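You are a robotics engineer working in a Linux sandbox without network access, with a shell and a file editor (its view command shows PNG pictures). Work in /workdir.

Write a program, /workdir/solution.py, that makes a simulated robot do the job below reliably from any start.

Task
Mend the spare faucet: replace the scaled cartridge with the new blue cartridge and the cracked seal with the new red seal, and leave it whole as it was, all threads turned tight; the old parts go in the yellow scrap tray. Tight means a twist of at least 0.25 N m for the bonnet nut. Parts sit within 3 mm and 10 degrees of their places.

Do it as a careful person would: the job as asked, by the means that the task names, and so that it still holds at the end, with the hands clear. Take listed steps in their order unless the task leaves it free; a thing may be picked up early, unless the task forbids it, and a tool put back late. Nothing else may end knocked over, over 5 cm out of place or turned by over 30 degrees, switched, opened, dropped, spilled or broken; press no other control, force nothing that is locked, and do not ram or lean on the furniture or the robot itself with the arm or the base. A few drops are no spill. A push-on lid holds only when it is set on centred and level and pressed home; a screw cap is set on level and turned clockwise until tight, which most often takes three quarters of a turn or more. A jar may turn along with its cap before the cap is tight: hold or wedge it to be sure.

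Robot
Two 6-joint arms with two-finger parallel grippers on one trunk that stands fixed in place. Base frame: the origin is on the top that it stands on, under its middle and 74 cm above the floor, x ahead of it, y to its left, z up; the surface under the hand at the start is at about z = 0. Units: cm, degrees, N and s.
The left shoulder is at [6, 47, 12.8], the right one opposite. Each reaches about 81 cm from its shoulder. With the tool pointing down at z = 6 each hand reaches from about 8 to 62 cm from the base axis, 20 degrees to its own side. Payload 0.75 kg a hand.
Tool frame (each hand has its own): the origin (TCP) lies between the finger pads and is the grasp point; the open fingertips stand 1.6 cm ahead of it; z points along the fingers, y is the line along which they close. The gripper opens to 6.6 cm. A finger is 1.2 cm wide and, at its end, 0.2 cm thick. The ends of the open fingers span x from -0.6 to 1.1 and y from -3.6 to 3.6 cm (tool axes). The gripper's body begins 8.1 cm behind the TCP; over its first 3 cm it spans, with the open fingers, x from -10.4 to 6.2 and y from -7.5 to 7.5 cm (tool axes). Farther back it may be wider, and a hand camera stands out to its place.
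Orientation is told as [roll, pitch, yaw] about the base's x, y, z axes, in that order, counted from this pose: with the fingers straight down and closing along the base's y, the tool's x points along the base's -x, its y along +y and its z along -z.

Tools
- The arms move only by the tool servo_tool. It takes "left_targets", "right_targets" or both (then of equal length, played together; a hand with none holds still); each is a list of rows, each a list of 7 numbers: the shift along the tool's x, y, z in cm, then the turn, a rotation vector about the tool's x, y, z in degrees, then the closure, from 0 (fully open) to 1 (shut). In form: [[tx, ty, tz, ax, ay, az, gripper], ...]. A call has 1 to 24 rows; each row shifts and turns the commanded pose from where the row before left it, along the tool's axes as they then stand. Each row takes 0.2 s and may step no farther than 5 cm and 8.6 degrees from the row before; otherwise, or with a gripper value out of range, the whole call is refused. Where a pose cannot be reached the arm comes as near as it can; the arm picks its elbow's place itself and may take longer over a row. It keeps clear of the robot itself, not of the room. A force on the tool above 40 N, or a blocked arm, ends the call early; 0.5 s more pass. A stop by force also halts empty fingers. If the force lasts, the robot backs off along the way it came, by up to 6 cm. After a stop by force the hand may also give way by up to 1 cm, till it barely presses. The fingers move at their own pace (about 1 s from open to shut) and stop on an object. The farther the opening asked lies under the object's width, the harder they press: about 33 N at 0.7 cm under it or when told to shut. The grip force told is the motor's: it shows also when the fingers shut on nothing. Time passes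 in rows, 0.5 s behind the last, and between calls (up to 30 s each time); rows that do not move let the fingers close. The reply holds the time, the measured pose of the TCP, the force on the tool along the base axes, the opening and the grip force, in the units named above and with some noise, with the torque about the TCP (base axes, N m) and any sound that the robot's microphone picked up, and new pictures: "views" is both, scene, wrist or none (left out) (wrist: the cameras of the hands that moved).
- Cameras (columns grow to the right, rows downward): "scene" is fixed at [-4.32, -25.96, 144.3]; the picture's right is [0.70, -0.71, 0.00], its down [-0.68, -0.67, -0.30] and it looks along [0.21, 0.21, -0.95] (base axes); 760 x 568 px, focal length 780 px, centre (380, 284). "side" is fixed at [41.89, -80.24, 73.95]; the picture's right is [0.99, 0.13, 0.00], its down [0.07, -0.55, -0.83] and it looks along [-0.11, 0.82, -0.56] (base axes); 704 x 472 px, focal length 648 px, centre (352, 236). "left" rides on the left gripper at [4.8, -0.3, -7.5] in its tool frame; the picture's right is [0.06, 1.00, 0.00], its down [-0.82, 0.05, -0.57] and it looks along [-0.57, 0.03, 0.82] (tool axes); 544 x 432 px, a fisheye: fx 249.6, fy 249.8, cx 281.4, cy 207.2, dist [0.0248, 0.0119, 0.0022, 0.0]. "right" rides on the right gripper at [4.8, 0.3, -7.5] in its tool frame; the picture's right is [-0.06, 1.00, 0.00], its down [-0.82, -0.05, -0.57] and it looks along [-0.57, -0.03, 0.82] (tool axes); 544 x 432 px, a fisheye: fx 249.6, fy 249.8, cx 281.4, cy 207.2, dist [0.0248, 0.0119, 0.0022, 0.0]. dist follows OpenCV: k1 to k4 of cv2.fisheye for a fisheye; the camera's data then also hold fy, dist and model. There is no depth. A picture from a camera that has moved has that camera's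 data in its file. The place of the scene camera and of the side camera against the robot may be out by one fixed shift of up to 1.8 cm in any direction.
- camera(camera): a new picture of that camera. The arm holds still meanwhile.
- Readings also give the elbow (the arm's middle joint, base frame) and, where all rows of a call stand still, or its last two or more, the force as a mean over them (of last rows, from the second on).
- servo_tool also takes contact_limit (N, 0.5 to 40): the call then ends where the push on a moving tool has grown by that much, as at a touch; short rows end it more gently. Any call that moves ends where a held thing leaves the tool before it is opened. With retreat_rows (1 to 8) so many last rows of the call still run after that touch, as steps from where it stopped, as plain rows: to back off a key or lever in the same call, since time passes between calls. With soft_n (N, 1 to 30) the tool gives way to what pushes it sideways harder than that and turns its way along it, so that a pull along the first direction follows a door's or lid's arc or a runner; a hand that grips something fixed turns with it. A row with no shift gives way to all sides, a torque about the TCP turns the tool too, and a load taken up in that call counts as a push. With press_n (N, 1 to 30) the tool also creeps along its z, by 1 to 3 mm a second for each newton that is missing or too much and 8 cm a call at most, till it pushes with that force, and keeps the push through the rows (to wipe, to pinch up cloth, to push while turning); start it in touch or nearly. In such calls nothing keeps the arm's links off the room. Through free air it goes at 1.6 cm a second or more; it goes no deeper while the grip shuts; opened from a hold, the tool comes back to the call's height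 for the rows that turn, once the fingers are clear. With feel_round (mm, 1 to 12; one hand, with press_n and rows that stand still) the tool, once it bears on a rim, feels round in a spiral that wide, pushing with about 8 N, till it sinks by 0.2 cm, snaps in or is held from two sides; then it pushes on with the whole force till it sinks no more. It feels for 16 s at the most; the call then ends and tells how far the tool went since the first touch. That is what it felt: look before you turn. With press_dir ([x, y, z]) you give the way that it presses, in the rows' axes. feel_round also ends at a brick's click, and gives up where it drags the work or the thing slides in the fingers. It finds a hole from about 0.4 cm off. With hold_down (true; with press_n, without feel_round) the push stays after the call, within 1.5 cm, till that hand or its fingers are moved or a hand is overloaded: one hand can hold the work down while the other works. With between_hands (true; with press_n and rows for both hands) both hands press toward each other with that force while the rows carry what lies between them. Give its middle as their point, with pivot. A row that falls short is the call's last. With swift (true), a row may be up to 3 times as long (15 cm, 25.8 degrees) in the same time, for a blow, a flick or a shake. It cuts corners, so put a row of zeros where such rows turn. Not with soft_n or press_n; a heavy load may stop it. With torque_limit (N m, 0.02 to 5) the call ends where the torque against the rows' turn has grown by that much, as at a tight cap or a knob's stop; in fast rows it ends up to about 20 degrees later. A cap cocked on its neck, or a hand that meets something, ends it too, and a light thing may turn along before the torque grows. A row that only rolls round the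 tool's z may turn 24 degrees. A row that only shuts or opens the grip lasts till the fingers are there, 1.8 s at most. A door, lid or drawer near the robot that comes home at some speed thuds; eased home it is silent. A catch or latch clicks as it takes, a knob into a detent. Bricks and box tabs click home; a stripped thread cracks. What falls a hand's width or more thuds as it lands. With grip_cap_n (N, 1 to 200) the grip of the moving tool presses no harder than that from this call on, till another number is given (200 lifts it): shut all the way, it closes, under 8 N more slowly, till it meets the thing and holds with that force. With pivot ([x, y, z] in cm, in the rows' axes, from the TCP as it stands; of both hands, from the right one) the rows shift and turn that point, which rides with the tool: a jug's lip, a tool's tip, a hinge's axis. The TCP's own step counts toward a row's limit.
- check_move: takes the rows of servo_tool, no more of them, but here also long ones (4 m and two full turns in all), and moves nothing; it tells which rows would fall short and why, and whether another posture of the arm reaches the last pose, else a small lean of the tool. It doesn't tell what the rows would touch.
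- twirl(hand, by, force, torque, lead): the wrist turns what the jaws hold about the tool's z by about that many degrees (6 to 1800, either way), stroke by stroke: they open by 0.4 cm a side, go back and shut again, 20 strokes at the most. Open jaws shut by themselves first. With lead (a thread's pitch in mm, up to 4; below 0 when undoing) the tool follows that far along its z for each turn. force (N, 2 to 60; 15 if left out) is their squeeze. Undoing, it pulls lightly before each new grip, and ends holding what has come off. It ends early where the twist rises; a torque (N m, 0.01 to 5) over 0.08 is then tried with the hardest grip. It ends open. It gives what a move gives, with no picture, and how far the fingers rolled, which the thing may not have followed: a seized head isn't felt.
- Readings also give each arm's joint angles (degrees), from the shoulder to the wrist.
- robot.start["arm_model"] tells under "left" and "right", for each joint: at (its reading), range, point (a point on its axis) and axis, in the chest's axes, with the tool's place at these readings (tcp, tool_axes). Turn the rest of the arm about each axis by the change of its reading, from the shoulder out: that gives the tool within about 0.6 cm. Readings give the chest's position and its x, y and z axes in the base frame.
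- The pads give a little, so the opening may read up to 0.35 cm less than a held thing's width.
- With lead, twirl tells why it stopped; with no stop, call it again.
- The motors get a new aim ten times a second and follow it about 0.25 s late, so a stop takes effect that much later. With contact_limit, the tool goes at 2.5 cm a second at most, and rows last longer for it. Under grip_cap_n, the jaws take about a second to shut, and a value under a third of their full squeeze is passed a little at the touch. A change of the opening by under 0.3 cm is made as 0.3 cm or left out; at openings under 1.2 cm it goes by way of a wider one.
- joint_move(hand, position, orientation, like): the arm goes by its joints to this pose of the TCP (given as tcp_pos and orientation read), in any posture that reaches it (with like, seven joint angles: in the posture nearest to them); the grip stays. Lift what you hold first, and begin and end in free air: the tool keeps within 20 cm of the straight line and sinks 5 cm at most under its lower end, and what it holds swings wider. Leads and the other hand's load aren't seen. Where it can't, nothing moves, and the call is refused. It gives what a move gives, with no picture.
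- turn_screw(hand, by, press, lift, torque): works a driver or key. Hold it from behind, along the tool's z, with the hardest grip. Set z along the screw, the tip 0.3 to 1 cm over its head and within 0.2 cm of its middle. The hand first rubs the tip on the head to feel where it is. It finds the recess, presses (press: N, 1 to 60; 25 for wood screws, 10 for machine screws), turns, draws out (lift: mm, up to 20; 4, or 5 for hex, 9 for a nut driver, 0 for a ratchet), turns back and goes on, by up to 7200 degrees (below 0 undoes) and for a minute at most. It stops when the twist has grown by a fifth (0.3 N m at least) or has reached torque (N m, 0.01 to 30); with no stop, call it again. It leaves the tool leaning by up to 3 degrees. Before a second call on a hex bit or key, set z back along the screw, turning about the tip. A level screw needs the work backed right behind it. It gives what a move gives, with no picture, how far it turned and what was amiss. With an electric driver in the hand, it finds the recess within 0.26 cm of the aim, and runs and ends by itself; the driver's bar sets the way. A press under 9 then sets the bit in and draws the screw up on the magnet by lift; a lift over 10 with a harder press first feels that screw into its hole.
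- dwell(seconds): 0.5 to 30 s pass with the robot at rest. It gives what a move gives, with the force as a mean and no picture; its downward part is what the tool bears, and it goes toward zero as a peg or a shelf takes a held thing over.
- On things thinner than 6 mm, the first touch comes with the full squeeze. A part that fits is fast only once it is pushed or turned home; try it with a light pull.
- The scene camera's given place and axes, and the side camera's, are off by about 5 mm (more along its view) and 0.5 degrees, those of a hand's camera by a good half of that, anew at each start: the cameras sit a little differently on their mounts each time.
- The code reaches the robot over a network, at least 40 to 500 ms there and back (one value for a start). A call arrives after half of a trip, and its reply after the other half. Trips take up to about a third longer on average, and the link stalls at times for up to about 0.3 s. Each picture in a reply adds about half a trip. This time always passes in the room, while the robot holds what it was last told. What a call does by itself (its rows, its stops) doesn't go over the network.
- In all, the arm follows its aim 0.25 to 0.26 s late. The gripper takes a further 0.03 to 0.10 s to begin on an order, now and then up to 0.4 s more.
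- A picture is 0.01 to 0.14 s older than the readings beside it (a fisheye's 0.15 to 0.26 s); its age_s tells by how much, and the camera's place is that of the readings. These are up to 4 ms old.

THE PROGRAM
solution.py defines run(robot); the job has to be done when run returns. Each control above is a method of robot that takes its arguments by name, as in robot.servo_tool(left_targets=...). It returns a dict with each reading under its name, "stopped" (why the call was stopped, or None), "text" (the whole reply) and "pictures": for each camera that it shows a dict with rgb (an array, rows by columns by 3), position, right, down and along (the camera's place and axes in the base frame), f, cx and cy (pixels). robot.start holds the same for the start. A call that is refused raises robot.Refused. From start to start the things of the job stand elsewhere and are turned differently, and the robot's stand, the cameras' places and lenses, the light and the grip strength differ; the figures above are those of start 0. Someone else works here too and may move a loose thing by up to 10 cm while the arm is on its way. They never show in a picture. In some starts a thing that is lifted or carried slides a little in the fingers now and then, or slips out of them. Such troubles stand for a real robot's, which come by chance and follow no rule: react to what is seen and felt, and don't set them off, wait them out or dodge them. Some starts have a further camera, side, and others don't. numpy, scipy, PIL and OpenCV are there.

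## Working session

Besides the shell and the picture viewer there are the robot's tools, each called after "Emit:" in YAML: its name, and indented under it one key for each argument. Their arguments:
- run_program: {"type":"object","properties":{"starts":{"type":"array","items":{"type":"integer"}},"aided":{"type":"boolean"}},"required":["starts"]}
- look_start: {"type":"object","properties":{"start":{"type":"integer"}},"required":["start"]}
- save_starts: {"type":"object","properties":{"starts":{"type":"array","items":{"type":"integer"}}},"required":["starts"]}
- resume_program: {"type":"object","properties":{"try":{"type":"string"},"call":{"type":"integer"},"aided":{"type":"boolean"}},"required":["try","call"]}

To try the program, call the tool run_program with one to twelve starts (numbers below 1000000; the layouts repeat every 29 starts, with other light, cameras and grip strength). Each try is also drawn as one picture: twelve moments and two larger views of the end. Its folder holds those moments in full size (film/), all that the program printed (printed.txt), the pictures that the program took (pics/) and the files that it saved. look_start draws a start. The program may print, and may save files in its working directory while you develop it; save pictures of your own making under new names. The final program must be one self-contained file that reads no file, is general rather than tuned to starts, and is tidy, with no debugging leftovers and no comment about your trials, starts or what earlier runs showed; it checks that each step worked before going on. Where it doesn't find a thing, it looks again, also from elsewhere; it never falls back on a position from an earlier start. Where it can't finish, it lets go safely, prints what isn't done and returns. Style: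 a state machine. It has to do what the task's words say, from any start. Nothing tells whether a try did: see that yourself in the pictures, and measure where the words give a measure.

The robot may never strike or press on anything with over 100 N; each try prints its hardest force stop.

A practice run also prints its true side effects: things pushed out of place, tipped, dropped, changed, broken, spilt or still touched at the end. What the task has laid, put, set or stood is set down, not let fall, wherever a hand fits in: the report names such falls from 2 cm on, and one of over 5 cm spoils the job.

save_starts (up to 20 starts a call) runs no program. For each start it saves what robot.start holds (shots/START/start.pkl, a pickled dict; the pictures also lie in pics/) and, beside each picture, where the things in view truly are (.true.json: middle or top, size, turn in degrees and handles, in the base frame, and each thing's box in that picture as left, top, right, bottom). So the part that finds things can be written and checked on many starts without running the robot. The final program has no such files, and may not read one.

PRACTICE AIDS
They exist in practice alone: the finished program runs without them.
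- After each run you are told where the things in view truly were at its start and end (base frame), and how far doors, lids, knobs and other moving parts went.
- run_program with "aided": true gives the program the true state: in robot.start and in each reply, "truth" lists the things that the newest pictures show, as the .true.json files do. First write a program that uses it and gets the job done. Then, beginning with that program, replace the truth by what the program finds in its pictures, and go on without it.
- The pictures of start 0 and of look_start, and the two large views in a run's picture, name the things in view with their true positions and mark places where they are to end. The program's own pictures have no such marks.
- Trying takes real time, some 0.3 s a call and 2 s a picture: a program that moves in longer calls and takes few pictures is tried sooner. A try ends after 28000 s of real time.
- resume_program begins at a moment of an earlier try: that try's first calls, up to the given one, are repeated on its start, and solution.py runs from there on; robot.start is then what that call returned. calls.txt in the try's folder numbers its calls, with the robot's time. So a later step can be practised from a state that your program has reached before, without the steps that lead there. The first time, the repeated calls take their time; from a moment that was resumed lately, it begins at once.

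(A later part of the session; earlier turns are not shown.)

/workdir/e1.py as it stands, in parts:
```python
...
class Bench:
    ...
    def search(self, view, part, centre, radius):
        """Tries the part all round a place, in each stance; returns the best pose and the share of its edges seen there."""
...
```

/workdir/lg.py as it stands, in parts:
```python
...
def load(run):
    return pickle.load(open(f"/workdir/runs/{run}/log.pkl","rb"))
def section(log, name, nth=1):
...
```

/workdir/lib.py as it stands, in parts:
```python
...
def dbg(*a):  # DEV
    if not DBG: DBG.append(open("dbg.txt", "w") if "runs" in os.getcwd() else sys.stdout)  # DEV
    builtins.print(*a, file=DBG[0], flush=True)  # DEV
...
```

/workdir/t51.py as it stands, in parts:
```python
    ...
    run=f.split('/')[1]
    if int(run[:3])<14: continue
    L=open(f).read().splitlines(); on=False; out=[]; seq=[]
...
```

Emit:
run_program:
  starts: [348,349,352,354,356,357,362,364,366,372,374,375]

```text
start 348: the program ran to its end; ended at 572 s after 355 calls; force stops 0; side effects: none; picture: runs/022_start348/film.png
truly, at the start (base frame, cm): new blue cartridge middle [25.0, -24.6, 3.8], turned 138.0 degrees; new red seal middle [30.5, -14.0, 1.9], turned 90.0 degrees; faucet dome middle [34.5, 10.0, 12.0], turned -90.0 degrees; spare faucet lever middle [31.3, 10.0, 15.8], turned -90.0 degrees; yellow scrap tray inside top [42.5, 30.5, 1.3], turned 90.0 degrees; blue t-shirt middle [33.3, -50.6, 3.2], its own corners (two of the hem, then the upper outer ends) [[25.4, -51.0, 0.1], [32.6, -50.2, 0.1], [38.2, -60.4, 0.1], [27.8, -42.9, 0.1]], the middle of its top edge [41.7, -52.9, 0.5], 21% lying open; spare faucet body middle [33.0, 10.0, 6.1], turned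 -90.0 degrees; faucet parts board middle [36.5, 10.0, 1.2], turned -90.0 degrees; yellow scrap tray middle [42.5, 30.5, 2.2], turned -90.0 degrees; faucet leaflet middle [62.7, 10.2, 13.3], turned -86.0 degrees
truly, at the end (base frame, cm): new blue cartridge middle [34.7, 10.0, 12.2], turned -88.0 degrees; new red seal middle [34.6, 9.9, 12.5], turned 91.0 degrees; faucet dome middle [34.5, 10.0, 12.0], turned -89.0 degrees; spare faucet lever middle [31.4, 9.9, 15.8], turned -88.0 degrees; scaled cartridge middle [40.9, 33.2, 5.1], turned -22.0 degrees; cracked seal middle [44.0, 30.0, 1.5], turned -55.0 degrees; yellow scrap tray inside top [42.6, 30.5, 1.3], turned 90.0 degrees; blue t-shirt middle [33.3, -50.6, 3.2], its own corners (two of the hem, then the upper outer ends) [[25.4, -51.0, 0.1], [32.6, -50.2, 0.1], [38.2, -60.4, 0.1], [27.8, -42.9, 0.1]], the middle of its top edge [41.7, -52.9, 0.5], 21% lying open; dental floss pack middle [40.5, 52.0, 1.2], turned -98.0 degrees; yellow scrap tray middle [42.6, 30.5, 2.2], turned -90.0 degrees; spare faucet body middle [33.0, 10.0, 6.1], turned -90.0 degrees; faucet parts board middle [36.5, 10.0, 1.2], turned -90.0 degrees
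The faucet is mended.

start 349: the program ran to its end; ended at 566 s after 344 calls; force stops 0; side effects: none; picture: runs/022_start349/film.png
truly, at the start (base frame, cm): new blue cartridge middle [37.5, -10.9, 4.7], turned 28.0 degrees; new red seal middle [25.5, -24.0, 1.9], turned 90.0 degrees; faucet dome middle [29.5, 0.0, 12.0], turned -90.0 degrees; spare faucet lever middle [26.3, 0.0, 15.8], turned -90.0 degrees; scaled cartridge middle [29.7, 0.0, 12.2], turned -90.0 degrees; yellow scrap tray inside top [37.5, 20.5, 1.3], turned 90.0 degrees; spare faucet body middle [28.0, 0.0, 6.1], turned -90.0 degrees; faucet parts board middle [31.5, 0.0, 1.2], turned -90.0 degrees; yellow scrap tray middle [37.5, 20.5, 2.2], turned -90.0 degrees; faucet leaflet middle [58.5, 0.1, 13.3], turned -90.0 degrees; dental floss pack middle [35.5, 42.0, 1.2], turned -98.0 degrees
truly, at the end (base frame, cm): new blue cartridge middle [29.7, 0.1, 12.2], turned -88.0 degrees; new red seal middle [29.5, 0.1, 12.5], turned 91.0 degrees; faucet dome middle [29.5, 0.0, 12.0], turned -86.0 degrees; spare faucet lever middle [26.4, -0.2, 15.8], turned -87.0 degrees; scaled cartridge middle [39.7, 24.0, 5.1], turned -34.0 degrees; cracked seal middle [37.9, 19.6, 1.5], turned -40.0 degrees; yellow scrap tray inside top [37.5, 20.5, 1.3], turned 90.0 degrees; dental floss pack middle [35.5, 42.0, 1.2], turned -98.0 degrees; blue t-shirt middle [28.3, -60.6, 3.2], its own corners (two of the hem, then the upper outer ends) [[20.4, -61.0, 0.1], [27.6, -60.2, 0.1], [33.3, -70.4, 0.1], [22.8, -52.9, 0.1]], the middle of its top edge [36.7, -62.8, 0.5], 21% lying open; yellow scrap tray middle [37.5, 20.5, 2.2], turned -90.0 degrees
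The faucet is mended.

start 352: the simulator could not run this start; take another

start 354: the program ran to its end; ended at 536 s after 314 calls; force stops 0; side effects: none; picture: runs/022_start354/film.png
truly, at the start (base frame, cm): new blue cartridge middle [21.8, -4.6, 4.7], turned -80.0 degrees; new red seal middle [25.5, -14.0, 1.9], turned 90.0 degrees; faucet dome middle [29.5, 10.0, 12.0], turned -90.0 degrees; spare faucet lever middle [26.3, 10.0, 15.8], turned -90.0 degrees; yellow scrap tray inside top [37.5, 30.5, 1.3], turned 90.0 degrees; blue t-shirt middle [28.3, -50.6, 3.2], its own corners (two of the hem, then the upper outer ends) [[20.4, -51.0, 0.1], [27.6, -50.2, 0.1], [33.2, -60.4, 0.1], [22.8, -42.9, 0.1]], the middle of its top edge [36.7, -52.9, 0.5], 21% lying open; yellow scrap tray middle [37.5, 30.5, 2.2], turned -90.0 degrees; spare faucet body middle [28.0, 10.0, 6.1], turned -90.0 degrees; faucet parts board middle [31.5, 10.0, 1.2], turned -90.0 degrees; dental floss pack middle [35.5, 52.0, 1.2], turned -98.0 degrees
truly, at the end (base frame, cm): new blue cartridge middle [29.7, 10.0, 12.2], turned -89.0 degrees; new red seal middle [29.6, 10.0, 12.5], turned 90.0 degrees; faucet dome middle [29.6, 10.0, 12.0], turned -90.0 degrees; spare faucet lever middle [26.4, 9.9, 15.8], turned -90.0 degrees; scaled cartridge middle [36.2, 26.9, 5.1], turned -33.0 degrees; cracked seal middle [38.7, 30.0, 1.5], turned -56.0 degrees; yellow scrap tray inside top [37.6, 30.5, 1.3], turned 90.0 degrees; blue t-shirt middle [28.3, -50.6, 3.2], its own corners (two of the hem, then the upper outer ends) [[20.4, -51.0, 0.1], [27.6, -50.2, 0.1], [33.2, -60.4, 0.1], [22.8, -42.9, 0.1]], the middle of its top edge [36.7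, -52.9, 0.5], 21% lying open; dental floss pack middle [35.5, 52.0, 1.2], turned -98.0 degrees; yellow scrap tray middle [37.6, 30.5, 2.2], turned -90.0 degrees; spare faucet body middle [28.1, 10.0, 6.1], turned -90.0 degrees; faucet parts board middle [31.5, 10.0, 1.2], turned -90.0 degrees
The faucet is mended.

start 356: the program ran to its end; ended at 598 s after 377 calls; force stops 0; side effects: none; picture: runs/022_start356/film.png
truly, at the start (base frame, cm): new blue cartridge middle [11.7, -18.7, 1.6], turned -90.0 degrees; new red seal middle [25.5, -24.0, 1.9], turned 90.0 degrees; faucet dome middle [29.5, 0.0, 12.0], turned -90.0 degrees; spare faucet lever middle [26.3, 0.0, 15.8], turned -90.0 degrees; yellow scrap tray inside top [37.5, 20.5, 1.3], turned 90.0 degrees; spare faucet body middle [28.0, 0.0, 6.1], turned -90.0 degrees; faucet parts board middle [31.5, 0.0, 1.2], turned -90.0 degrees; yellow scrap tray middle [37.5, 20.5, 2.2], turned -90.0 degrees; faucet leaflet middle [58.0, 0.8, 13.3], turned -93.0 degrees; dental floss pack middle [35.5, 42.0, 1.2], turned -98.0 degrees
truly, at the end (base frame, cm): new blue cartridge middle [29.7, 0.0, 12.2], turned -89.0 degrees; new red seal middle [29.6, 0.1, 12.5], turned 90.0 degrees; faucet dome middle [29.5, 0.0, 12.0], turned -88.0 degrees; spare faucet lever middle [26.4, 0.0, 15.8], turned -89.0 degrees; scaled cartridge middle [37.0, 22.9, 5.1], turned -39.0 degrees; cracked seal middle [38.6, 18.5, 1.5], turned -71.0 degrees; yellow scrap tray inside top [37.5, 20.5, 1.3], turned 90.0 degrees; dental floss pack middle [35.5, 42.0, 1.2], turned -98.0 degrees; blue t-shirt middle [28.3, -60.6, 3.2], its own corners (two of the hem, then the upper outer ends) [[20.4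, -61.0, 0.1], [27.6, -60.2, 0.1], [33.3, -70.4, 0.1], [22.8, -52.9, 0.1]], the middle of its top edge [36.7, -62.8, 0.5], 21% lying open; yellow scrap tray middle [37.5, 20.5, 2.2], turned -90.0 degrees
The faucet is mended.

start 357: the program ran to its end; ended at 694 s after 371 calls; force stops 0; side effects: none; picture: runs/022_start357/film.png
truly, at the start (base frame, cm): new blue cartridge middle [20.2, -13.7, 4.7], turned 95.0 degrees; new red seal middle [25.5, -24.0, 1.9], turned 90.0 degrees; faucet dome middle [29.5, 0.0, 12.0], turned -90.0 degrees; spare faucet lever middle [26.3, 0.0, 15.8], turned -90.0 degrees; yellow scrap tray inside top [37.5, 20.5, 1.3], turned 90.0 degrees; spare faucet body middle [28.0, 0.0, 6.1], turned -90.0 degrees; faucet parts board middle [31.5, 0.0, 1.2], turned -90.0 degrees; yellow scrap tray middle [37.5, 20.5, 2.2], turned -90.0 degrees; faucet leaflet middle [57.5, 1.3, 13.3], turned -89.0 degrees
truly, at the end (base frame, cm): new blue cartridge middle [29.7, 0.2, 12.2], turned -89.0 degrees; new red seal middle [29.6, 0.2, 12.5], turned 93.0 degrees; faucet dome middle [29.5, 0.1, 12.0], turned -89.0 degrees; spare faucet lever middle [26.4, 0.0, 15.8], turned -88.0 degrees; scaled cartridge middle [36.0, 24.4, 5.1], turned -37.0 degrees; cracked seal middle [38.7, 20.0, 1.5], turned -75.0 degrees; yellow scrap tray inside top [37.5, 20.5, 1.3], turned 90.0 degrees; dental floss pack middle [35.5, 42.0, 1.2], turned -98.0 degrees; blue t-shirt middle [28.3, -60.6, 3.2], its own corners (two of the hem, then the upper outer ends) [[20.4, -61.0, 0.1], [27.6, -60.2, 0.1], [33.2, -70.4, 0.1], [22.8, -52.9, 0.1]], the middle of its top edge [36.7, -62.9, 0.5], 21% lying open; yellow scrap tray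 middle [37.5, 20.5, 2.2], turned -90.0 degrees
The faucet is mended.

start 362: the program ran to its end; ended at 562 s after 342 calls; force stops 0; side effects: none; picture: runs/022_start362/film.png
truly, at the start (base frame, cm): new blue cartridge middle [25.4, -9.3, 4.7], turned -29.0 degrees; new red seal middle [30.5, -19.0, 1.9], turned 90.0 degrees; faucet dome middle [34.5, 5.0, 12.0], turned -90.0 degrees; spare faucet lever middle [31.3, 5.0, 15.8], turned -90.0 degrees; scaled cartridge middle [34.7, 5.0, 12.2], turned -90.0 degrees; yellow scrap tray inside top [42.5, 25.5, 1.3], turned 90.0 degrees; spare faucet body middle [33.0, 5.0, 6.1], turned -90.0 degrees; blue t-shirt middle [33.3, -55.6, 3.2], its own corners (two of the hem, then the upper outer ends) [[25.4, -56.0, 0.1], [32.6, -55.2, 0.1], [38.2, -65.4, 0.1], [27.8, -47.9, 0.1]], the middle of its top edge [41.7, -57.9, 0.5], 21% lying open; yellow scrap tray middle [42.5, 25.5, 2.2], turned -90.0 degrees; faucet parts board middle [36.5, 5.0, 1.2], turned -90.0 degrees; faucet leaflet middle [63.9, 5.4, 13.3], turned -88.0 degrees; dental floss pack middle [40.5, 47.0, 1.2], turned -98.0 degrees
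truly, at the end (base frame, cm): new blue cartridge middle [34.7, 5.1, 12.2], turned -90.0 degrees; new red seal middle [34.6, 5.1, 12.5], turned 88.0 degrees; faucet dome middle [34.5, 5.1, 12.0], turned -89.0 degrees; spare faucet lever middle [31.3, 5.1, 15.8], turned -91.0 degrees; scaled cartridge middle [40.5, 29.1, 5.1], turned -27.0 degrees; cracked seal middle [43.7, 25.0, 1.5], turned -64.0 degrees; yellow scrap tray inside top [42.5, 25.5, 1.3], turned 90.0 degrees; blue t-shirt middle [33.3, -55.6, 3.2], its own corners (two of the hem, then the upper outer ends) [[25.4, -56.0, 0.1], [32.6, -55.2, 0.1], [38.2, -65.4, 0.1], [27.8, -47.9, 0.1]], the middle of its top edge [41.7, -57.9, 0.5], 21% lying open; dental floss pack middle [40.5, 47.0, 1.2], turned -98.0 degrees; yellow scrap tray middle [42.5, 25.5, 2.2], turned -90.0 degrees; spare faucet body middle [33.0, 5.1, 6.1], turned -90.0 degrees
The faucet is mended.

start 364: the program ran to its end; ended at 554 s after 360 calls; force stops 0; side effects: none; picture: runs/022_start364/film.png
truly, at the start (base frame, cm): new blue cartridge middle [15.9, -17.4, 3.8], turned -18.0 degrees; new red seal middle [25.5, -24.0, 1.9], turned 90.0 degrees; faucet dome middle [29.5, 0.0, 12.0], turned -90.0 degrees; spare faucet lever middle [26.3, 0.0, 15.8], turned -90.0 degrees; yellow scrap tray inside top [37.5, 20.5, 1.3], turned 90.0 degrees; spare faucet body middle [28.0, 0.0, 6.1], turned -90.0 degrees; faucet parts board middle [31.5, 0.0, 1.2], turned -90.0 degrees; yellow scrap tray middle [37.5, 20.5, 2.2], turned -90.0 degrees; faucet leaflet middle [58.6, -2.2, 13.3], turned -91.0 degrees
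truly, at the end (base frame, cm): new blue cartridge middle [29.7, -0.1, 12.2], turned -93.0 degrees; new red seal middle [29.6, -0.1, 12.5], turned 95.0 degrees; faucet dome middle [29.6, -0.1, 12.0], turned -88.0 degrees; spare faucet lever middle [26.4, 0.0, 15.8], turned -92.0 degrees; scaled cartridge middle [35.7, 24.0, 5.1], turned -37.0 degrees; cracked seal middle [38.8, 20.1, 1.5], turned -65.0 degrees; yellow scrap tray inside top [37.5, 20.4, 1.3], turned 90.0 degrees; dental floss pack middle [35.5, 42.0, 1.2], turned -98.0 degrees; blue t-shirt middle [28.3, -60.6, 3.2], its own corners (two of the hem, then the upper outer ends) [[20.4, -61.0, 0.1], [27.6, -60.2, 0.1], [33.2, -70.4, 0.1], [22.8, -52.9, 0.1]], the middle of its top edge [36.7, -62.9, 0.5], 21% lying open; yellow scrap tray middle [37.5, 20.4, 2.2], turned -90.0 degrees
The faucet is mended.

start 366: the program ran to its end; ended at 626 s after 388 calls; force stops 0; side effects: none; picture: runs/022_start366/film.png
truly, at the start (base frame, cm): new blue cartridge middle [17.5, -23.2, 1.6], turned -91.0 degrees; new red seal middle [30.5, -24.0, 1.9], turned 90.0 degrees; faucet dome middle [34.5, 0.0, 12.0], turned -90.0 degrees; spare faucet lever middle [31.3, 0.0, 15.8], turned -90.0 degrees; yellow scrap tray inside top [42.5, 20.5, 1.3], turned 90.0 degrees; spare faucet body middle [33.0, 0.0, 6.1], turned -90.0 degrees; faucet parts board middle [36.5, 0.0, 1.2], turned -90.0 degrees; yellow scrap tray middle [42.5, 20.5, 2.2], turned -90.0 degrees; faucet leaflet middle [64.6, -0.8, 13.3], turned -89.0 degrees; dental floss pack middle [40.5, 42.0, 1.2], turned -98.0 degrees
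truly, at the end (base frame, cm): new blue cartridge middle [34.7, 0.2, 12.2], turned -88.0 degrees; new red seal middle [34.6, 0.2, 12.5], turned 90.0 degrees; faucet dome middle [34.6, 0.2, 12.0], turned -83.0 degrees; spare faucet lever middle [31.5, 0.2, 15.8], turned -89.0 degrees; scaled cartridge middle [41.2, 24.0, 5.1], turned -32.0 degrees; cracked seal middle [44.0, 20.0, 1.5], turned -65.0 degrees; yellow scrap tray inside top [42.5, 20.5, 1.3], turned 90.0 degrees; dental floss pack middle [40.5, 42.0, 1.2], turned -98.0 degrees; blue t-shirt middle [33.3, -60.6, 3.2], its own corners (two of the hem, then the upper outer ends) [[25.4, -61.0, 0.1], [32.6, -60.2, 0.1], [38.3, -70.4, 0.1], [27.8, -52.9, 0.1]], the middle of its top edge [41.7, -62.8, 0.5], 21% lying open; yellow scrap tray middle [42.5, 20.5, 2.2], turned -90.0 degrees
The faucet is mended.

start 372: the program ran to its end; ended at 567 s after 340 calls; force stops 0; side effects: none; picture: runs/022_start372/film.png
truly, at the start (base frame, cm): new blue cartridge middle [32.8, -17.9, 4.7], turned 136.0 degrees; new red seal middle [25.5, -24.0, 1.9], turned 90.0 degrees; faucet dome middle [29.5, 0.0, 12.0], turned -90.0 degrees; spare faucet lever middle [26.3, 0.0, 15.8], turned -90.0 degrees; yellow scrap tray inside top [37.5, 20.5, 1.3], turned 90.0 degrees; spare faucet body middle [28.0, 0.0, 6.1], turned -90.0 degrees; faucet parts board middle [31.5, 0.0, 1.2], turned -90.0 degrees; yellow scrap tray middle [37.5, 20.5, 2.2], turned -90.0 degrees; faucet leaflet middle [58.2, 3.3, 13.3], turned -89.0 degrees; dental floss pack middle [35.5, 42.0, 1.2], turned -98.0 degrees
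truly, at the end (base frame, cm): new blue cartridge middle [29.7, 0.0, 12.2], turned -88.0 degrees; new red seal middle [29.5, 0.0, 12.5], turned 92.0 degrees; faucet dome middle [29.5, 0.0, 12.0], turned -87.0 degrees; spare faucet lever middle [26.4, -0.2, 15.8], turned -86.0 degrees; scaled cartridge middle [40.0, 24.1, 5.1], turned -34.0 degrees; cracked seal middle [37.8, 19.8, 1.5], turned -39.0 degrees; yellow scrap tray inside top [37.5, 20.5, 1.3], turned 90.0 degrees; dental floss pack middle [35.5, 42.0, 1.2], turned -98.0 degrees; blue t-shirt middle [28.3, -60.6, 3.2], its own corners (two of the hem, then the upper outer ends) [[20.4, -61.0, 0.1], [27.6, -60.2, 0.1], [33.3, -70.4, 0.1], [22.8, -52.9, 0.1]], the middle of its top edge [36.7, -62.8, 0.5], 21% lying open; yellow scrap tray middle [37.5, 20.5, 2.2], turned -90.0 degrees
The faucet is mended.

start 374: the simulator could not run this start; take another

start 375: the program ran to its end; ended at 535 s after 344 calls; force stops 0; side effects: none; picture: runs/022_start375/film.png
truly, at the start (base frame, cm): new blue cartridge middle [36.1, -12.9, 4.7], turned 170.0 degrees; new red seal middle [25.5, -24.0, 1.9], turned 90.0 degrees; faucet dome middle [29.5, 0.0, 12.0], turned -90.0 degrees; spare faucet lever middle [26.3, 0.0, 15.8], turned -90.0 degrees; yellow scrap tray inside top [37.5, 20.5, 1.3], turned 90.0 degrees; spare faucet body middle [28.0, 0.0, 6.1], turned -90.0 degrees; faucet parts board middle [31.5, 0.0, 1.2], turned -90.0 degrees; yellow scrap tray middle [37.5, 20.5, 2.2], turned -90.0 degrees; faucet leaflet middle [56.6, 2.2, 13.3], turned -90.0 degrees; dental floss pack middle [35.5, 42.0, 1.2], turned -98.0 degrees
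truly, at the end (base frame, cm): new blue cartridge middle [29.7, -0.1, 12.2], turned -89.0 degrees; new red seal middle [29.5, -0.1, 12.5], turned 93.0 degrees; faucet dome middle [29.6, -0.1, 12.0], turned -88.0 degrees; spare faucet lever middle [26.4, 0.0, 15.8], turned -91.0 degrees; scaled cartridge middle [40.2, 24.0, 5.1], turned -33.0 degrees; cracked seal middle [38.1, 19.8, 1.5], turned -40.0 degrees; yellow scrap tray inside top [37.5, 20.5, 1.3], turned 90.0 degrees; dental floss pack middle [35.5, 42.0, 1.2], turned -98.0 degrees; blue t-shirt middle [28.3, -60.6, 3.2], its own corners (two of the hem, then the upper outer ends) [[20.4, -61.0, 0.1], [27.6, -60.2, 0.1], [33.3, -70.4, 0.1], [22.8, -52.9, 0.1]], the middle of its top edge [36.7, -62.8, 0.5], 21% lying open; yellow scrap tray middle [37.5, 20.5, 2.2], turned -90.0 degrees
The faucet is mended.
```

```bash
cd /workdir; ls -la runs/022_start352 runs/022_start374 2>&1 | head -30; for s in 352 374; do tail -5 runs/022_start$s/dbg.txt | cut -c1-200; cat runs/022_start$s/printed.txt 2>/dev/null | tail -5; done; grep -H "TROUBLE" runs/022_*/dbg.txt | cut -c1-160; grep -H "== tight\|== not tight" runs/022_*/dbg.txt | cut -c1-160; sed -i 's/<14: continue/<22: continue/' t51.py; python3 t51.py
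```

```text
runs/022_start352:
total 208
drwxr-xr-x   4 agent agent   4096 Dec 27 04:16 .
drwxr-xr-x 156 agent agent   4096 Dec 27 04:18 ..
drwxr-xr-x   2 agent agent  20480 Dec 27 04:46 .link
-rw-r--r--   1 agent agent  41490 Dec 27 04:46 dbg.txt
drwxr-xr-x   2 agent agent  12288 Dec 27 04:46 pics
-rw-r--r--   1 agent agent      0 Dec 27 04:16 printed.txt
-rw-r--r--   1 agent agent 118068 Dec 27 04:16 solution.py

runs/022_start374:
total 208
drwxr-xr-x   4 agent agent   4096 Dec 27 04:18 .
drwxr-xr-x 156 agent agent   4096 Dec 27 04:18 ..
drwxr-xr-x   2 agent agent  20480 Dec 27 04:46 .link
-rw-r--r--   1 agent agent  42648 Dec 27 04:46 dbg.txt
drwxr-xr-x   2 agent agent  12288 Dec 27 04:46 pics
-rw-r--r--   1 agent agent    115 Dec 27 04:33 printed.txt
-rw-r--r--   1 agent agent 118068 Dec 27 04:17 solution.py
  faucet 0.38 [0.03 0.04] -0.1 shift [ 0.03 -0.13 -0.32] 
  gauge lever 0.46 [ 0.01 -0.01 14.79] tilt 0.2 
###### check 1 t 696.7 #379
  check [ 7.13 21.1  15.79] every row is in reach
  chose 0 of 45 room 5.3 twist 0
  loose lever 0.72 [-3.   13.12  1.05] -61/11 moved [-0.02  0.18  0.2 ] 
  settle [ 0.05 -0.04  0.01] [-0.08 -0.11 -0.02]
  settled [ 0.05 -0.04  0.01]
== seized lever t 647.7 #430 l [-3.14 13.34  3.15] h-60 l30 w 2.69 F [-2.9, 2.5, 1.4] -0.1
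  held lever 0.58 [-2.8  12.94  4.15] tilt 12.3 slid [-0.09  0.01  0.02] 
take the lever off: the lever slipped from the hand
scrap the cracked seal: the cracked seal slipped from the hand
runs/022_start374/dbg.txt:TROUBLE lever_off the lever slipped from the hand
runs/022_start374/dbg.txt:TROUBLE scrap_seal the cracked seal slipped from the hand
runs/022_start348/dbg.txt:== tight t 460.5 #273 l [ 0.02  0.   12.73] h-52 l0 w 4.3 F [-4.1, 3.3, 0.2] -0.03
runs/022_start349/dbg.txt:== tight t 460.8 #271 l [-0.09  0.01 12.58] h-60 l0 w 4.4 F [-0.2, -1.2, -0.4] -0.15
runs/022_start352/dbg.txt:== tight t 579.1 #303 l [ 0.07  0.01 12.44] h-56 l0 w 4.41 F [5.0, -6.8, 2.7] -0.12
runs/022_start354/dbg.txt:== tight t 439.5 #250 l [ 0.04  0.05 12.65] h-51 l0 w 4.43 F [-1.4, 1.8, 0.1] -0.18
runs/022_start356/dbg.txt:== tight t 490.8 #296 l [ 0.08  0.06 12.68] h-70 l0 w 4.36 F [2.5, -3.8, 3.3] -0.06
runs/022_start357/dbg.txt:== tight t 558.6 #288 l [ 0.07  0.08 12.72] h-63 l0 w 4.3 F [0.7, -1.1, 1.0] 0.02
runs/022_start362/dbg.txt:== tight t 459.7 #276 l [ 0.04  0.19 12.55] h-57 l0 w 4.38 F [2.9, -5.9, 2.4] 0.03
runs/022_start364/dbg.txt:== tight t 440.8 #278 l [ 0.11  0.01 12.63] h-74 l0 w 4.29 F [1.5, -2.3, 2.0] -0.07
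runs/022_start366/dbg.txt:== tight t 512.4 #307 l [ 0.13  0.19 12.61] h-67 l0 w 4.29 F [-10.0, 14.5, -3.5] 0.0
runs/022_start372/dbg.txt:== tight t 462.9 #270 l [-0.04 -0.   12.62] h-67 l0 w 4.29 F [2.5, -3.6, 2.3] -0.04
runs/022_start374/dbg.txt:== tight t 595.8 #391 l [-0.03 -0.05 12.5 ] h-64 l0 w 4.41 F [3.3, -5.9, 3.7] -0.15
runs/022_start375/dbg.txt:== tight t 433.0 #270 l [ 0.07  0.14 12.43] h-67 l1 w 4.29 F [-7.2, 13.8, -1.6] -0.16
022 348 0.67(+0.2) 0.49(+0.1) 0.38(-0.2) 0.24(+0.2) S+0.06 w2.89 slid[0.01 -0.]
022 349 0.58(-0.2) 0.54(+0.0) 0.48(+0.2) 0.17(+0.0) 0.13(-0.2) S-0.03 w2.89 slid[-0.16 -0.07]
022 352 0.51(-0.1) 0.50(-0.1) 0.34(-0.1) 0.16(-0.0) S-0.02 w2.89 slid[-0.22 0.18]
022 354 0.64(+0.0) 0.44(+0.0) 0.34(+0.2) 0.17(-0.1) S+0.00 w2.89 slid[-0. -0.01]
022 356 0.58(-0.1) 0.49(+0.2) 0.42(-0.0) 0.21(-0.1) S+0.01 w2.86 slid[-0.02 -0.03]
022 357 0.58(+0.0) 0.48(-0.3) 0.39(+0.2) 0.23(+0.1) 0.20(+0.0) S-0.05 w2.93 slid[-0.17 -0.05]
022 362 0.71(-0.0) 0.52(+0.1) 0.34(+0.1) 0.25(+0.2) 0.15(-0.1) S+0.02 w2.92 slid[-0.01 -0.03]
022 364 0.70(+0.0) 0.51(-0.1) 0.39(+0.2) 0.26(-0.2) 0.17(+0.1) S+0.01 w2.9 slid[-0.09 -0.05]
022 366 0.57(-0.0) 0.50(-0.2) 0.35(+0.0) 0.20(+0.2) S+0.07 w2.89 slid[0.08 -0.04]
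022 372 0.64(+0.2) 0.44(-0.1) 0.40(-0.3) 0.20(-0.3) S+0.00 w2.89 slid[-0.15 -0.07]
022 374 0.58(+0.1) 0.45(-0.2) 0.34(-0.1) 0.21(+0.1) S+0.09 w2.73 T: slipped fro 0.51(-0.2) 0.45(+0.1) 0.37(-0.1) 0.16(+0.2) S+0.04 w2.77 slid[0.12 -0.03]
022 375 0.47(-0.1) 0.43(-0.2) 0.28(+0.1) 0.15(-0.2) S-0.06 w2.91 slid[-0.24 -0.07]
```

View /workdir/runs/022_start357/film.png

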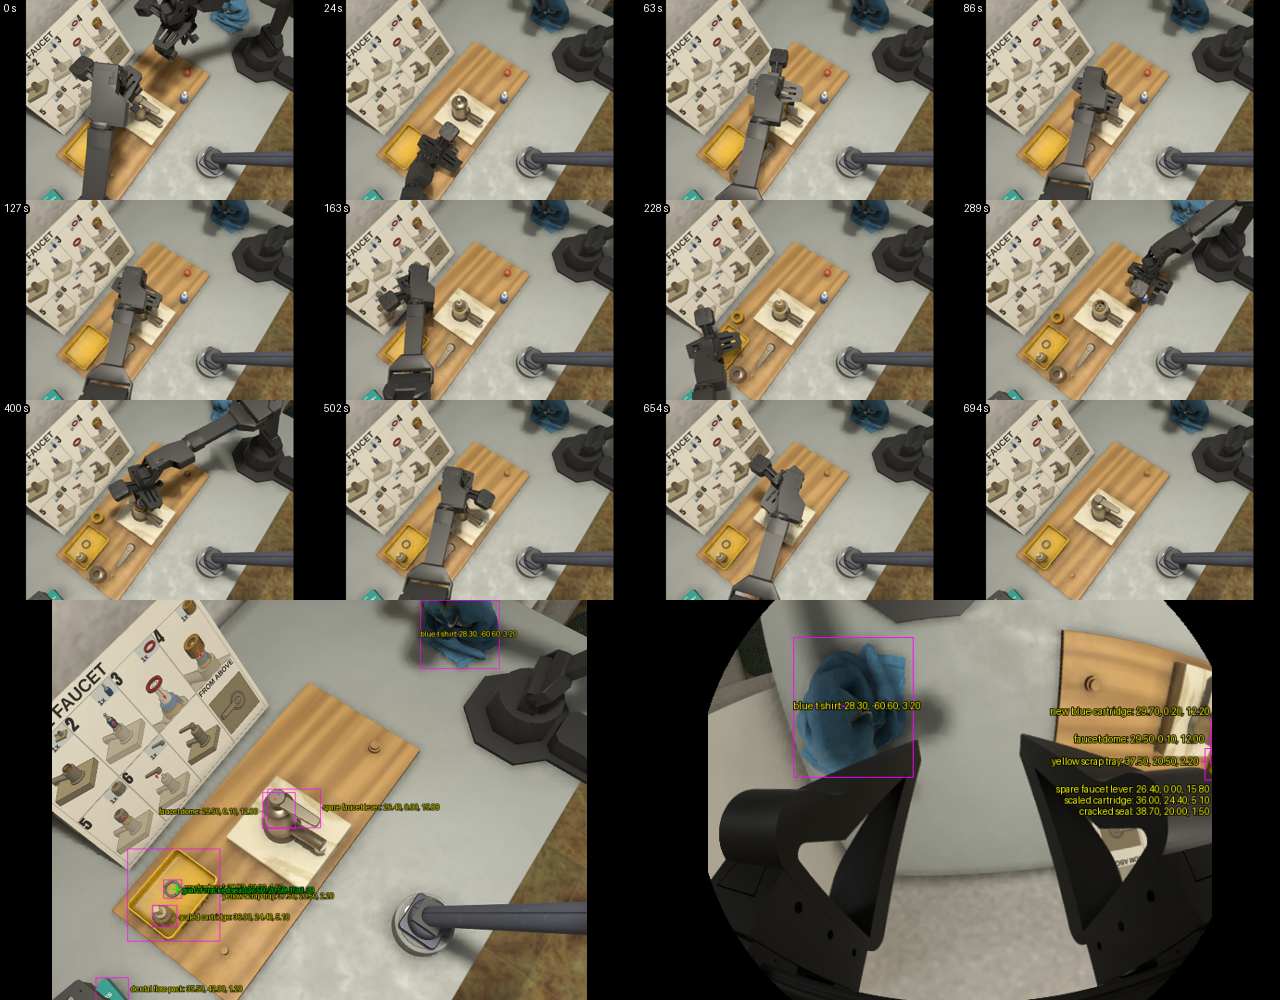

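```bash
cd /workdir; for d in runs/022_* runs/021_*; do echo $d $(stat -c %y $d/solution.py | cut -c12-19) $(stat -c %y $d/dbg.txt | cut -c12-19) $(grep "^######" $d/dbg.txt | tail -1 | cut -c8-50); done; tail -3 runs/021_start345/dbg.txt | cut -c1-200
```

```text
runs/022_start348 04:14:40 04:39:01 check 1 t 565.8 #350
runs/022_start349 04:17:25 04:41:29 check 1 t 559.2 #339
runs/022_start352 04:16:17 04:46:05 check 1 t 696.7 #379
runs/022_start354 04:18:03 04:40:44 check 1 t 529.0 #309
runs/022_start356 04:15:48 04:40:56 check 1 t 590.9 #372
runs/022_start357 04:14:34 04:43:30 check 1 t 685.3 #366
runs/022_start362 04:15:43 04:39:10 check 1 t 554.6 #337
runs/022_start364 04:18:16 04:41:56 check 1 t 547.4 #355
runs/022_start366 04:14:42 04:41:42 check 1 t 618.8 #383
runs/022_start372 04:16:00 04:39:51 check 1 t 559.8 #335
runs/022_start374 04:17:59 04:46:29 lever_on 1 t 641.0 #425
runs/022_start375 04:14:42 04:38:30 check 1 t 528.2 #339
runs/021_start324 03:00:26 03:37:07 check 1 t 848.5 #471
runs/021_start326 03:01:48 03:28:55 check 1 t 662.3 #413
runs/021_start330 03:00:20 03:26:04 check 1 t 611.9 #337
runs/021_start334 03:03:51 03:35:50 check 1 t 770.9 #481
runs/021_start337 03:03:46 03:26:02 check 1 t 545.8 #353
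runs/021_start338 03:00:16 03:08:08 lever_off 10 t 138.6 #75
runs/021_start340 03:03:34 03:32:18 check 1 t 705.8 #416
runs/021_start341 03:00:22 03:34:33 lever_on 10 t 781.6 #393
runs/021_start342 03:02:09 03:36:06 check 1 t 823.8 #461
runs/021_start344 03:04:05 03:26:09 dome_off 10 t 529.1 #275
runs/021_start345 03:02:05 03:37:20 lever_on 1 t 812.1 #470
runs/021_start347 03:01:50 03:32:42 scrap_seal 10 t 720.8 #413
  settle [-0.06  0.18 -0.19] [-0.09 -0.37 -0.17]
  settle [ 0.02  0.02 -0.32] [-0.45 -0.55 -0.14]
  settled [ 0.02  0.02 -0.32]
```

```bash
cd /workdir; cat > t57.py <<'EOF'
from lg import *
import glob,sys,re
for d in sorted(glob.glob('runs/%s_*'%sys.argv[1])):
    run=d.split('/')[1]
    try: st,log=load(run)
    except Exception as e: continue
    sec=section(log,'tighten_nut',0); out=[]
    for e in sec:
        if e[0]=='call' and e[3].get('torque_limit') and e[4]['stopped']:
            r=e[4]; out.append((e[3]['torque_limit'],r[e[1]+'_ft_torque'][2],r['stopped'][:110]))
    heard=[l[:40] for e in log if e[0]=='call' for l in e[4]['text'].splitlines() if l.startswith('heard')]
    fmax=max(np.linalg.norm(e[4][e[1]+'_wrist_force']) for e in log if e[0]=='call')
    print(run,'Fmax %.0f'%fmax,heard); print('    ',out)
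EOF
python3 t57.py 022 | cut -c1-400
```

```text
022_start348 Fmax 34 ['heard: pop', 'heard: pop', 'heard: snap', 'heard: snap']
     [(0.3, -0.51, 'stopped in row 14 (left hand): the torque grew by the amount asked; the commanded pose is now the measured one'), (0.33, -0.03, 'stopped in row 4 (left hand): the torque grew by the amount asked; the commanded pose is now the measured one')]
022_start349 Fmax 36 ['heard: pop', 'heard: pop', 'heard: snap', 'heard: snap']
     [(0.3, -0.43, 'stopped in row 18 (left hand): the torque grew by the amount asked; the commanded pose is now the measured one'), (0.33, -0.15, 'stopped in row 4 (left hand): the torque grew by the amount asked; the commanded pose is now the measured one')]
022_start354 Fmax 35 ['heard: pop', 'heard: pop', 'heard: snap', 'heard: snap']
     [(0.3, -0.3, 'stopped in row 12 (left hand): the torque grew by the amount asked; the commanded pose is now the measured one'), (0.33, -0.18, 'stopped in row 4 (left hand): the torque grew by the amount asked; the commanded pose is now the measured one')]
022_start356 Fmax 35 ['heard: pop', 'heard: pop', 'heard: snap', 'heard: snap']
     [(0.3, -0.51, 'stopped in row 20 (left hand): the torque grew by the amount asked; the commanded pose is now the measured one'), (0.33, -0.06, 'stopped in row 4 (left hand): the torque grew by the amount asked; the commanded pose is now the measured one')]
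022_start357 Fmax 34 ['heard: pop', 'heard: pop', 'heard: snap', 'heard: snap']
     [(0.3, -0.56, 'stopped in row 17 (left hand): the torque grew by the amount asked; the commanded pose is now the measured one'), (0.33, 0.02, 'stopped in row 4 (left hand): the torque grew by the amount asked; the commanded pose is now the measured one')]
022_start362 Fmax 34 ['heard: pop', 'heard: pop', 'heard: snap', 'heard: snap']
     [(0.3, -0.5, 'stopped in row 13 (left hand): the torque grew by the amount asked; the commanded pose is now the measured one'), (0.33, 0.03, 'stopped in row 4 (left hand): the torque grew by the amount asked; the commanded pose is now the measured one')]
022_start364 Fmax 37 ['heard: pop', 'heard: pop', 'heard: snap', 'heard: snap']
     [(0.3, -0.33, 'stopped in row 11 (left hand): the torque grew by the amount asked; the commanded pose is now the measured one'), (0.33, -0.07, 'stopped in row 8 (left hand): the torque grew by the amount asked; the commanded pose is now the measured one')]
022_start366 Fmax 36 ['heard: pop', 'heard: pop', 'heard: snap', 'heard: snap']
     [(0.3, -0.47, 'stopped in row 18 (left hand): the torque grew by the amount asked; the commanded pose is now the measured one'), (0.33, 0.0, 'stopped in row 7 (left hand): the torque grew by the amount asked; the commanded pose is now the measured one')]
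022_start372 Fmax 37 ['heard: pop', 'heard: pop', 'heard: snap', 'heard: snap']
     [(0.3, -0.48, 'stopped in row 14 (left hand): the torque grew by the amount asked; the commanded pose is now the measured one'), (0.33, -0.04, 'stopped in row 6 (left hand): the torque grew by the amount asked; the commanded pose is now the measured one')]
022_start375 Fmax 35 ['heard: pop', 'heard: pop', 'heard: snap', 'heard: snap']
     [(0.3, -0.52, 'stopped in row 14 (left hand): the torque grew by the amount asked; the commanded pose is now the measured one'), (0.33, -0.16, 'stopped in row 4 (left hand): the torque grew by the amount asked; the commanded pose is now the measured one')]
```

```bash
cd /workdir; cat dev_slip.py; cat > t58.py <<'EOF'
import glob,re
for f in sorted(glob.glob('runs/0[12]*_start*/dbg.txt')):
    L=open(f).read().splitlines(); seized=None; run=f.split('/')[1]
    if int(run[:3])<11: continue
    for k,l in enumerate(L):
        m=re.match(r'== seized (.*?) t (\S+)',l)
        if m: seized=float(m[2])
        if l.startswith('TROUBLE') and 'slipped' in l and not any(x.startswith('FELL') for x in L[k-3:k]):
            nx=next((x for x in L[k:k+8] if x.startswith('== find')),'')
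            m=re.search(r' t (\S+) #\d+ . (\[.*?\])',nx)
            print(run,l[8:60].ljust(52),'after %.1f s'%(float(m[1])-seized) if m else '',m[2] if m else '')
EOF
python3 t58.py
```

```text
# practice only: lets one part fall on purpose, to exercise the recovery
PLAN = {326: ("dome", "dome_on", "after", 0.5), 340: ("scaled cartridge", "scrap_cartridge", "long", 0.2), 341: ("lever", "lever_on", "long", 0.9),
        330: ("bonnet nut", "nut_on", "near", 0.9), 342: ("bonnet nut", "nut_off", "away", 1.2), 344: ("dome", "dome_off", "away", 1.2), 324: ("lever", "lever_on", "near", 0.7),
        334: ("new cartridge", "fit_cartridge", "near", 0.7), 337: ("new seal", "fit_seal", "near", 0.4), 345: ("scaled cartridge", "scrap_cartridge", "away", 0.7),
        338: ("lever", "lever_off", "away", 2.5), 347: ("dome", "dome_on", "near", 1.7)}
NOW = {"state": None, "done": False, "long": False}
_send = Arm.send
def send(self, rows, **options):
    plan = PLAN.get(START)
    if self.reply["t"] > 1150: raise RuntimeError("time cap")
    if plan and not NOW["done"] and self.held and self.held.name == plan[0] and NOW["state"] == plan[1] and not set(options) - {"views"}:
        length = np.linalg.norm(np.array(rows)[:, :3], axis=1).sum(); long = len(rows) >= 8 and length > 13
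        cut = None
        if plan[2] in ("near", "away"):
            pose = self.pose()
            for k, row in enumerate(rows):
                for t in np.linspace(0.05, 1, 20):
                    there = pose @ Pose(np.array(row[:3]) * t, rot(np.radians(row[3:6]) * t))
                    off, was = level_length(self.bench.axis().local((there @ self.held.pose).p)), level_length(self.bench.axis().local(self.carried().p))
                    if cut is None and (was > 2 and off < plan[3] if plan[2] == "near" else was < 0.6 and long and off > plan[3]):
                        cut = [list(r) for r in rows[:k]] + [[v * t for v in row[:6]] + [row[6]], [0] * 6 + [row[6]]]
                pose = there
        elif {"long": long, "first": length > 2, "after": level_length(self.pose().p) < 6 and length > 2.5 and not long}[plan[2]]:
            cut = [list(r) for r in rows[:max(1, int(len(rows) * plan[3]))]]
        if cut:
            NOW["done"] = True; wide = max(0.0, 1 - (self.width + 1.4) / FULL_OPEN)
            if len(cut) > 16: _send(self, cut[:10]); cut = cut[10:]
            try:
                return _send(self, cut + [[0] * 6 + [wide], [0] * 6 + [wide], [0] * 6 + [self.closure], [0] * 6 + [self.closure]])
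            finally:
                dbg("FELL", plan, self.pose().p, self.width)
        NOW["long"] |= long
    return _send(self, rows, **options)
Arm.send = send
_entered = entered
def entered(job, state):
    NOW["state"] = state; _entered(job, state)
011_start4 lever_off the lever slipped from the hand            after 7.9 s [-4.03 10.87 19.3 ]
011_start49 scrap_seal the cracked seal slipped from the hand    after 3.9 s [ 0.18 -0.57 15.37]
011_start9 fit_cartridge the new cartridge slipped from the han after 8.0 s [  8.39 -18.75  19.97]
014_start36 nut_off the bonnet nut slipped from the hand         after 6.5 s [-0.19  0.51 18.56]
014_start41 scrap_seal the cracked seal slipped from the hand    after 14.0 s [ 9.22 22.44 10.26]
016_start207 fit_cartridge the new cartridge slipped from the han after 4.1 s [-15.68 -23.35   5.28]
017_start14 nut_off the bonnet nut slipped from the hand         after 8.8 s [ 0.94  9.16 19.9 ]
018_start11 recover the bonnet nut slipped from the hand         after 4.3 s [-8.44 24.04  6.95]
018_start14 recover the cracked seal slipped from the hand       after 7.4 s [ 5.   22.47 20.63]
019_start290 scrap_seal the cracked seal slipped from the hand    after 6.2 s [ 0.18  0.06 19.51]
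019_start292 scrap_seal the cracked seal slipped from the hand    after 14.2 s [ 8.36 22.06 13.95]
019_start303 dome_off the dome slipped from the hand              after 3.6 s [ 0.03 -0.15 16.82]
019_start304 lever_on the lever slipped from the hand             after 3.6 s [-1.49  8.48  9.78]
020_start326 scrap_seal the cracked seal slipped from the hand    after 8.8 s [ 5.1  22.4  20.71]
020_start341 scrap_seal the cracked seal slipped from the hand    after 9.9 s [ 9.33 19.17 10.01]
020_start347 nut_off the bonnet nut slipped from the hand         after 7.0 s [ 0.09 -0.23 19.56]
021_start342 fit_seal the new seal slipped from the hand          after 3.1 s [ -8.38 -15.1    6.45]
021_start347 scrap_seal the cracked seal slipped from the hand    after 24.7 s [ 7.19 22.64 12.12]
022_start374 lever_off the lever slipped from the hand            after 7.3 s [-4.25 11.71 19.6 ]
022_start374 scrap_seal the cracked seal slipped from the hand    after 3.5 s [-0.18 -0.2  15.59]
```

```bash
cd /workdir; ls; cat build.py; cat dev_slip.py; wc -l src/*.py; diff -rq src old/src_022
```

```text
__pycache__
board.py
build.py
bundle.py
calib.py
calls.py
cases.pkl
cmd_.py
data.py
dev_drop.py
dev_head.py
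dev_slip.py
dev_tail.py
dims.pkl
dims.py
dims2.pkl
e1.py
e10.py
e2.py
e3.py
e4.py
e5.py
e6.py
e7.py
e8.py
e9.py
ed.py
exp1.py
exp2.py
exp3.py
exp4.py
exp5.py
fake.py
fing.py
fr.py
kin.py
lg.py
lib.py
logs.py
mont.py
old
pics
plot.py
pr.py
pr2.py
pr3.py
pr4.py
pr5.py
pr6.py
pr7.py
pr8.py
pr9.py
res.pkl
runs
sec.sh
shots
show.sh
simarm.py
solution.py
src
start0
sysid.py
sysid2.py
t1.py
t10.py
t11.py
t12.py
t13.py
t14.py
t15.py
t16.py
t17.py
t18.py
t19.py
t2.py
t20.py
t21.py
t22.py
t23.py
t24.py
t25.py
t26.py
t27.py
t28.py
t29.py
t3.py
t30.py
t31.py
t32.py
t33.py
t34.py
t35.py
t36.py
t37.py
t38.py
t39.py
t4.py
t40.py
t41.py
t42.py
t43.py
t44.py
t45.py
t46.py
t47.py
t48.py
t49.py
t5.py
t50.py
t51.py
t52.py
t53.py
t54.py
t55.py
t56.py
t57.py
t58.py
t6.py
t7.py
ts.py
v1.py
v2.py
vis.py
import sys,glob,re
# build.py dev <extra file> | final
mode=sys.argv[1]; parts=[open(f).read() for f in sorted(glob.glob('/workdir/src/*.py'))]
if mode!='final':
    parts.insert(1,open('/workdir/dev_head.py').read())
    for f in sys.argv[2:]: parts.append('\n\n'+open(f).read())
src=''.join(parts)
if mode=='final': src=''.join(l for l in src.splitlines(True) if '# DEV' not in l)
compile(src,'solution.py','exec')
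open('/workdir/solution.py' if mode!='lib' else '/workdir/lib.py','w').write(src)
# practice only: lets one part fall on purpose, to exercise the recovery
PLAN = {326: ("dome", "dome_on", "after", 0.5), 340: ("scaled cartridge", "scrap_cartridge", "long", 0.2), 341: ("lever", "lever_on", "long", 0.9),
        330: ("bonnet nut", "nut_on", "near", 0.9), 342: ("bonnet nut", "nut_off", "away", 1.2), 344: ("dome", "dome_off", "away", 1.2), 324: ("lever", "lever_on", "near", 0.7),
        334: ("new cartridge", "fit_cartridge", "near", 0.7), 337: ("new seal", "fit_seal", "near", 0.4), 345: ("scaled cartridge", "scrap_cartridge", "away", 0.7),
        338: ("lever", "lever_off", "away", 2.5), 347: ("dome", "dome_on", "near", 1.7)}
NOW = {"state": None, "done": False, "long": False}
_send = Arm.send
def send(self, rows, **options):
    plan = PLAN.get(START)
    if self.reply["t"] > 1150: raise RuntimeError("time cap")
    if plan and not NOW["done"] and self.held and self.held.name == plan[0] and NOW["state"] == plan[1] and not set(options) - {"views"}:
        length = np.linalg.norm(np.array(rows)[:, :3], axis=1).sum(); long = len(rows) >= 8 and length > 13
        cut = None
        if plan[2] in ("near", "away"):
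            pose = self.pose()
            for k, row in enumerate(rows):
                for t in np.linspace(0.05, 1, 20):
                    there = pose @ Pose(np.array(row[:3]) * t, rot(np.radians(row[3:6]) * t))
                    off, was = level_length(self.bench.axis().local((there @ self.held.pose).p)), level_length(self.bench.axis().local(self.carried().p))
                    if cut is None and (was > 2 and off < plan[3] if plan[2] == "near" else was < 0.6 and long and off > plan[3]):
                        cut = [list(r) for r in rows[:k]] + [[v * t for v in row[:6]] + [row[6]], [0] * 6 + [row[6]]]
                pose = there
        elif {"long": long, "first": length > 2, "after": level_length(self.pose().p) < 6 and length > 2.5 and not long}[plan[2]]:
            cut = [list(r) for r in rows[:max(1, int(len(rows) * plan[3]))]]
        if cut:
            NOW["done"] = True; wide = max(0.0, 1 - (self.width + 1.4) / FULL_OPEN)
            if len(cut) > 16: _send(self, cut[:10]); cut = cut[10:]
            try:
                return _send(self, cut + [[0] * 6 + [wide], [0] * 6 + [wide], [0] * 6 + [self.closure], [0] * 6 + [self.closure]])
            finally:
                dbg("FELL", plan, self.pose().p, self.width)
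        NOW["long"] |= long
    return _send(self, rows, **options)
Arm.send = send
_entered = entered
def entered(job, state):
    NOW["state"] = state; _entered(job, state)
   300 src/a_base.py
   171 src/b_solids.py
   162 src/c_board.py
   327 src/d_arm.py
   435 src/e_bench.py
   493 src/f_hand.py
   310 src/g_job.py
  2198 total
```

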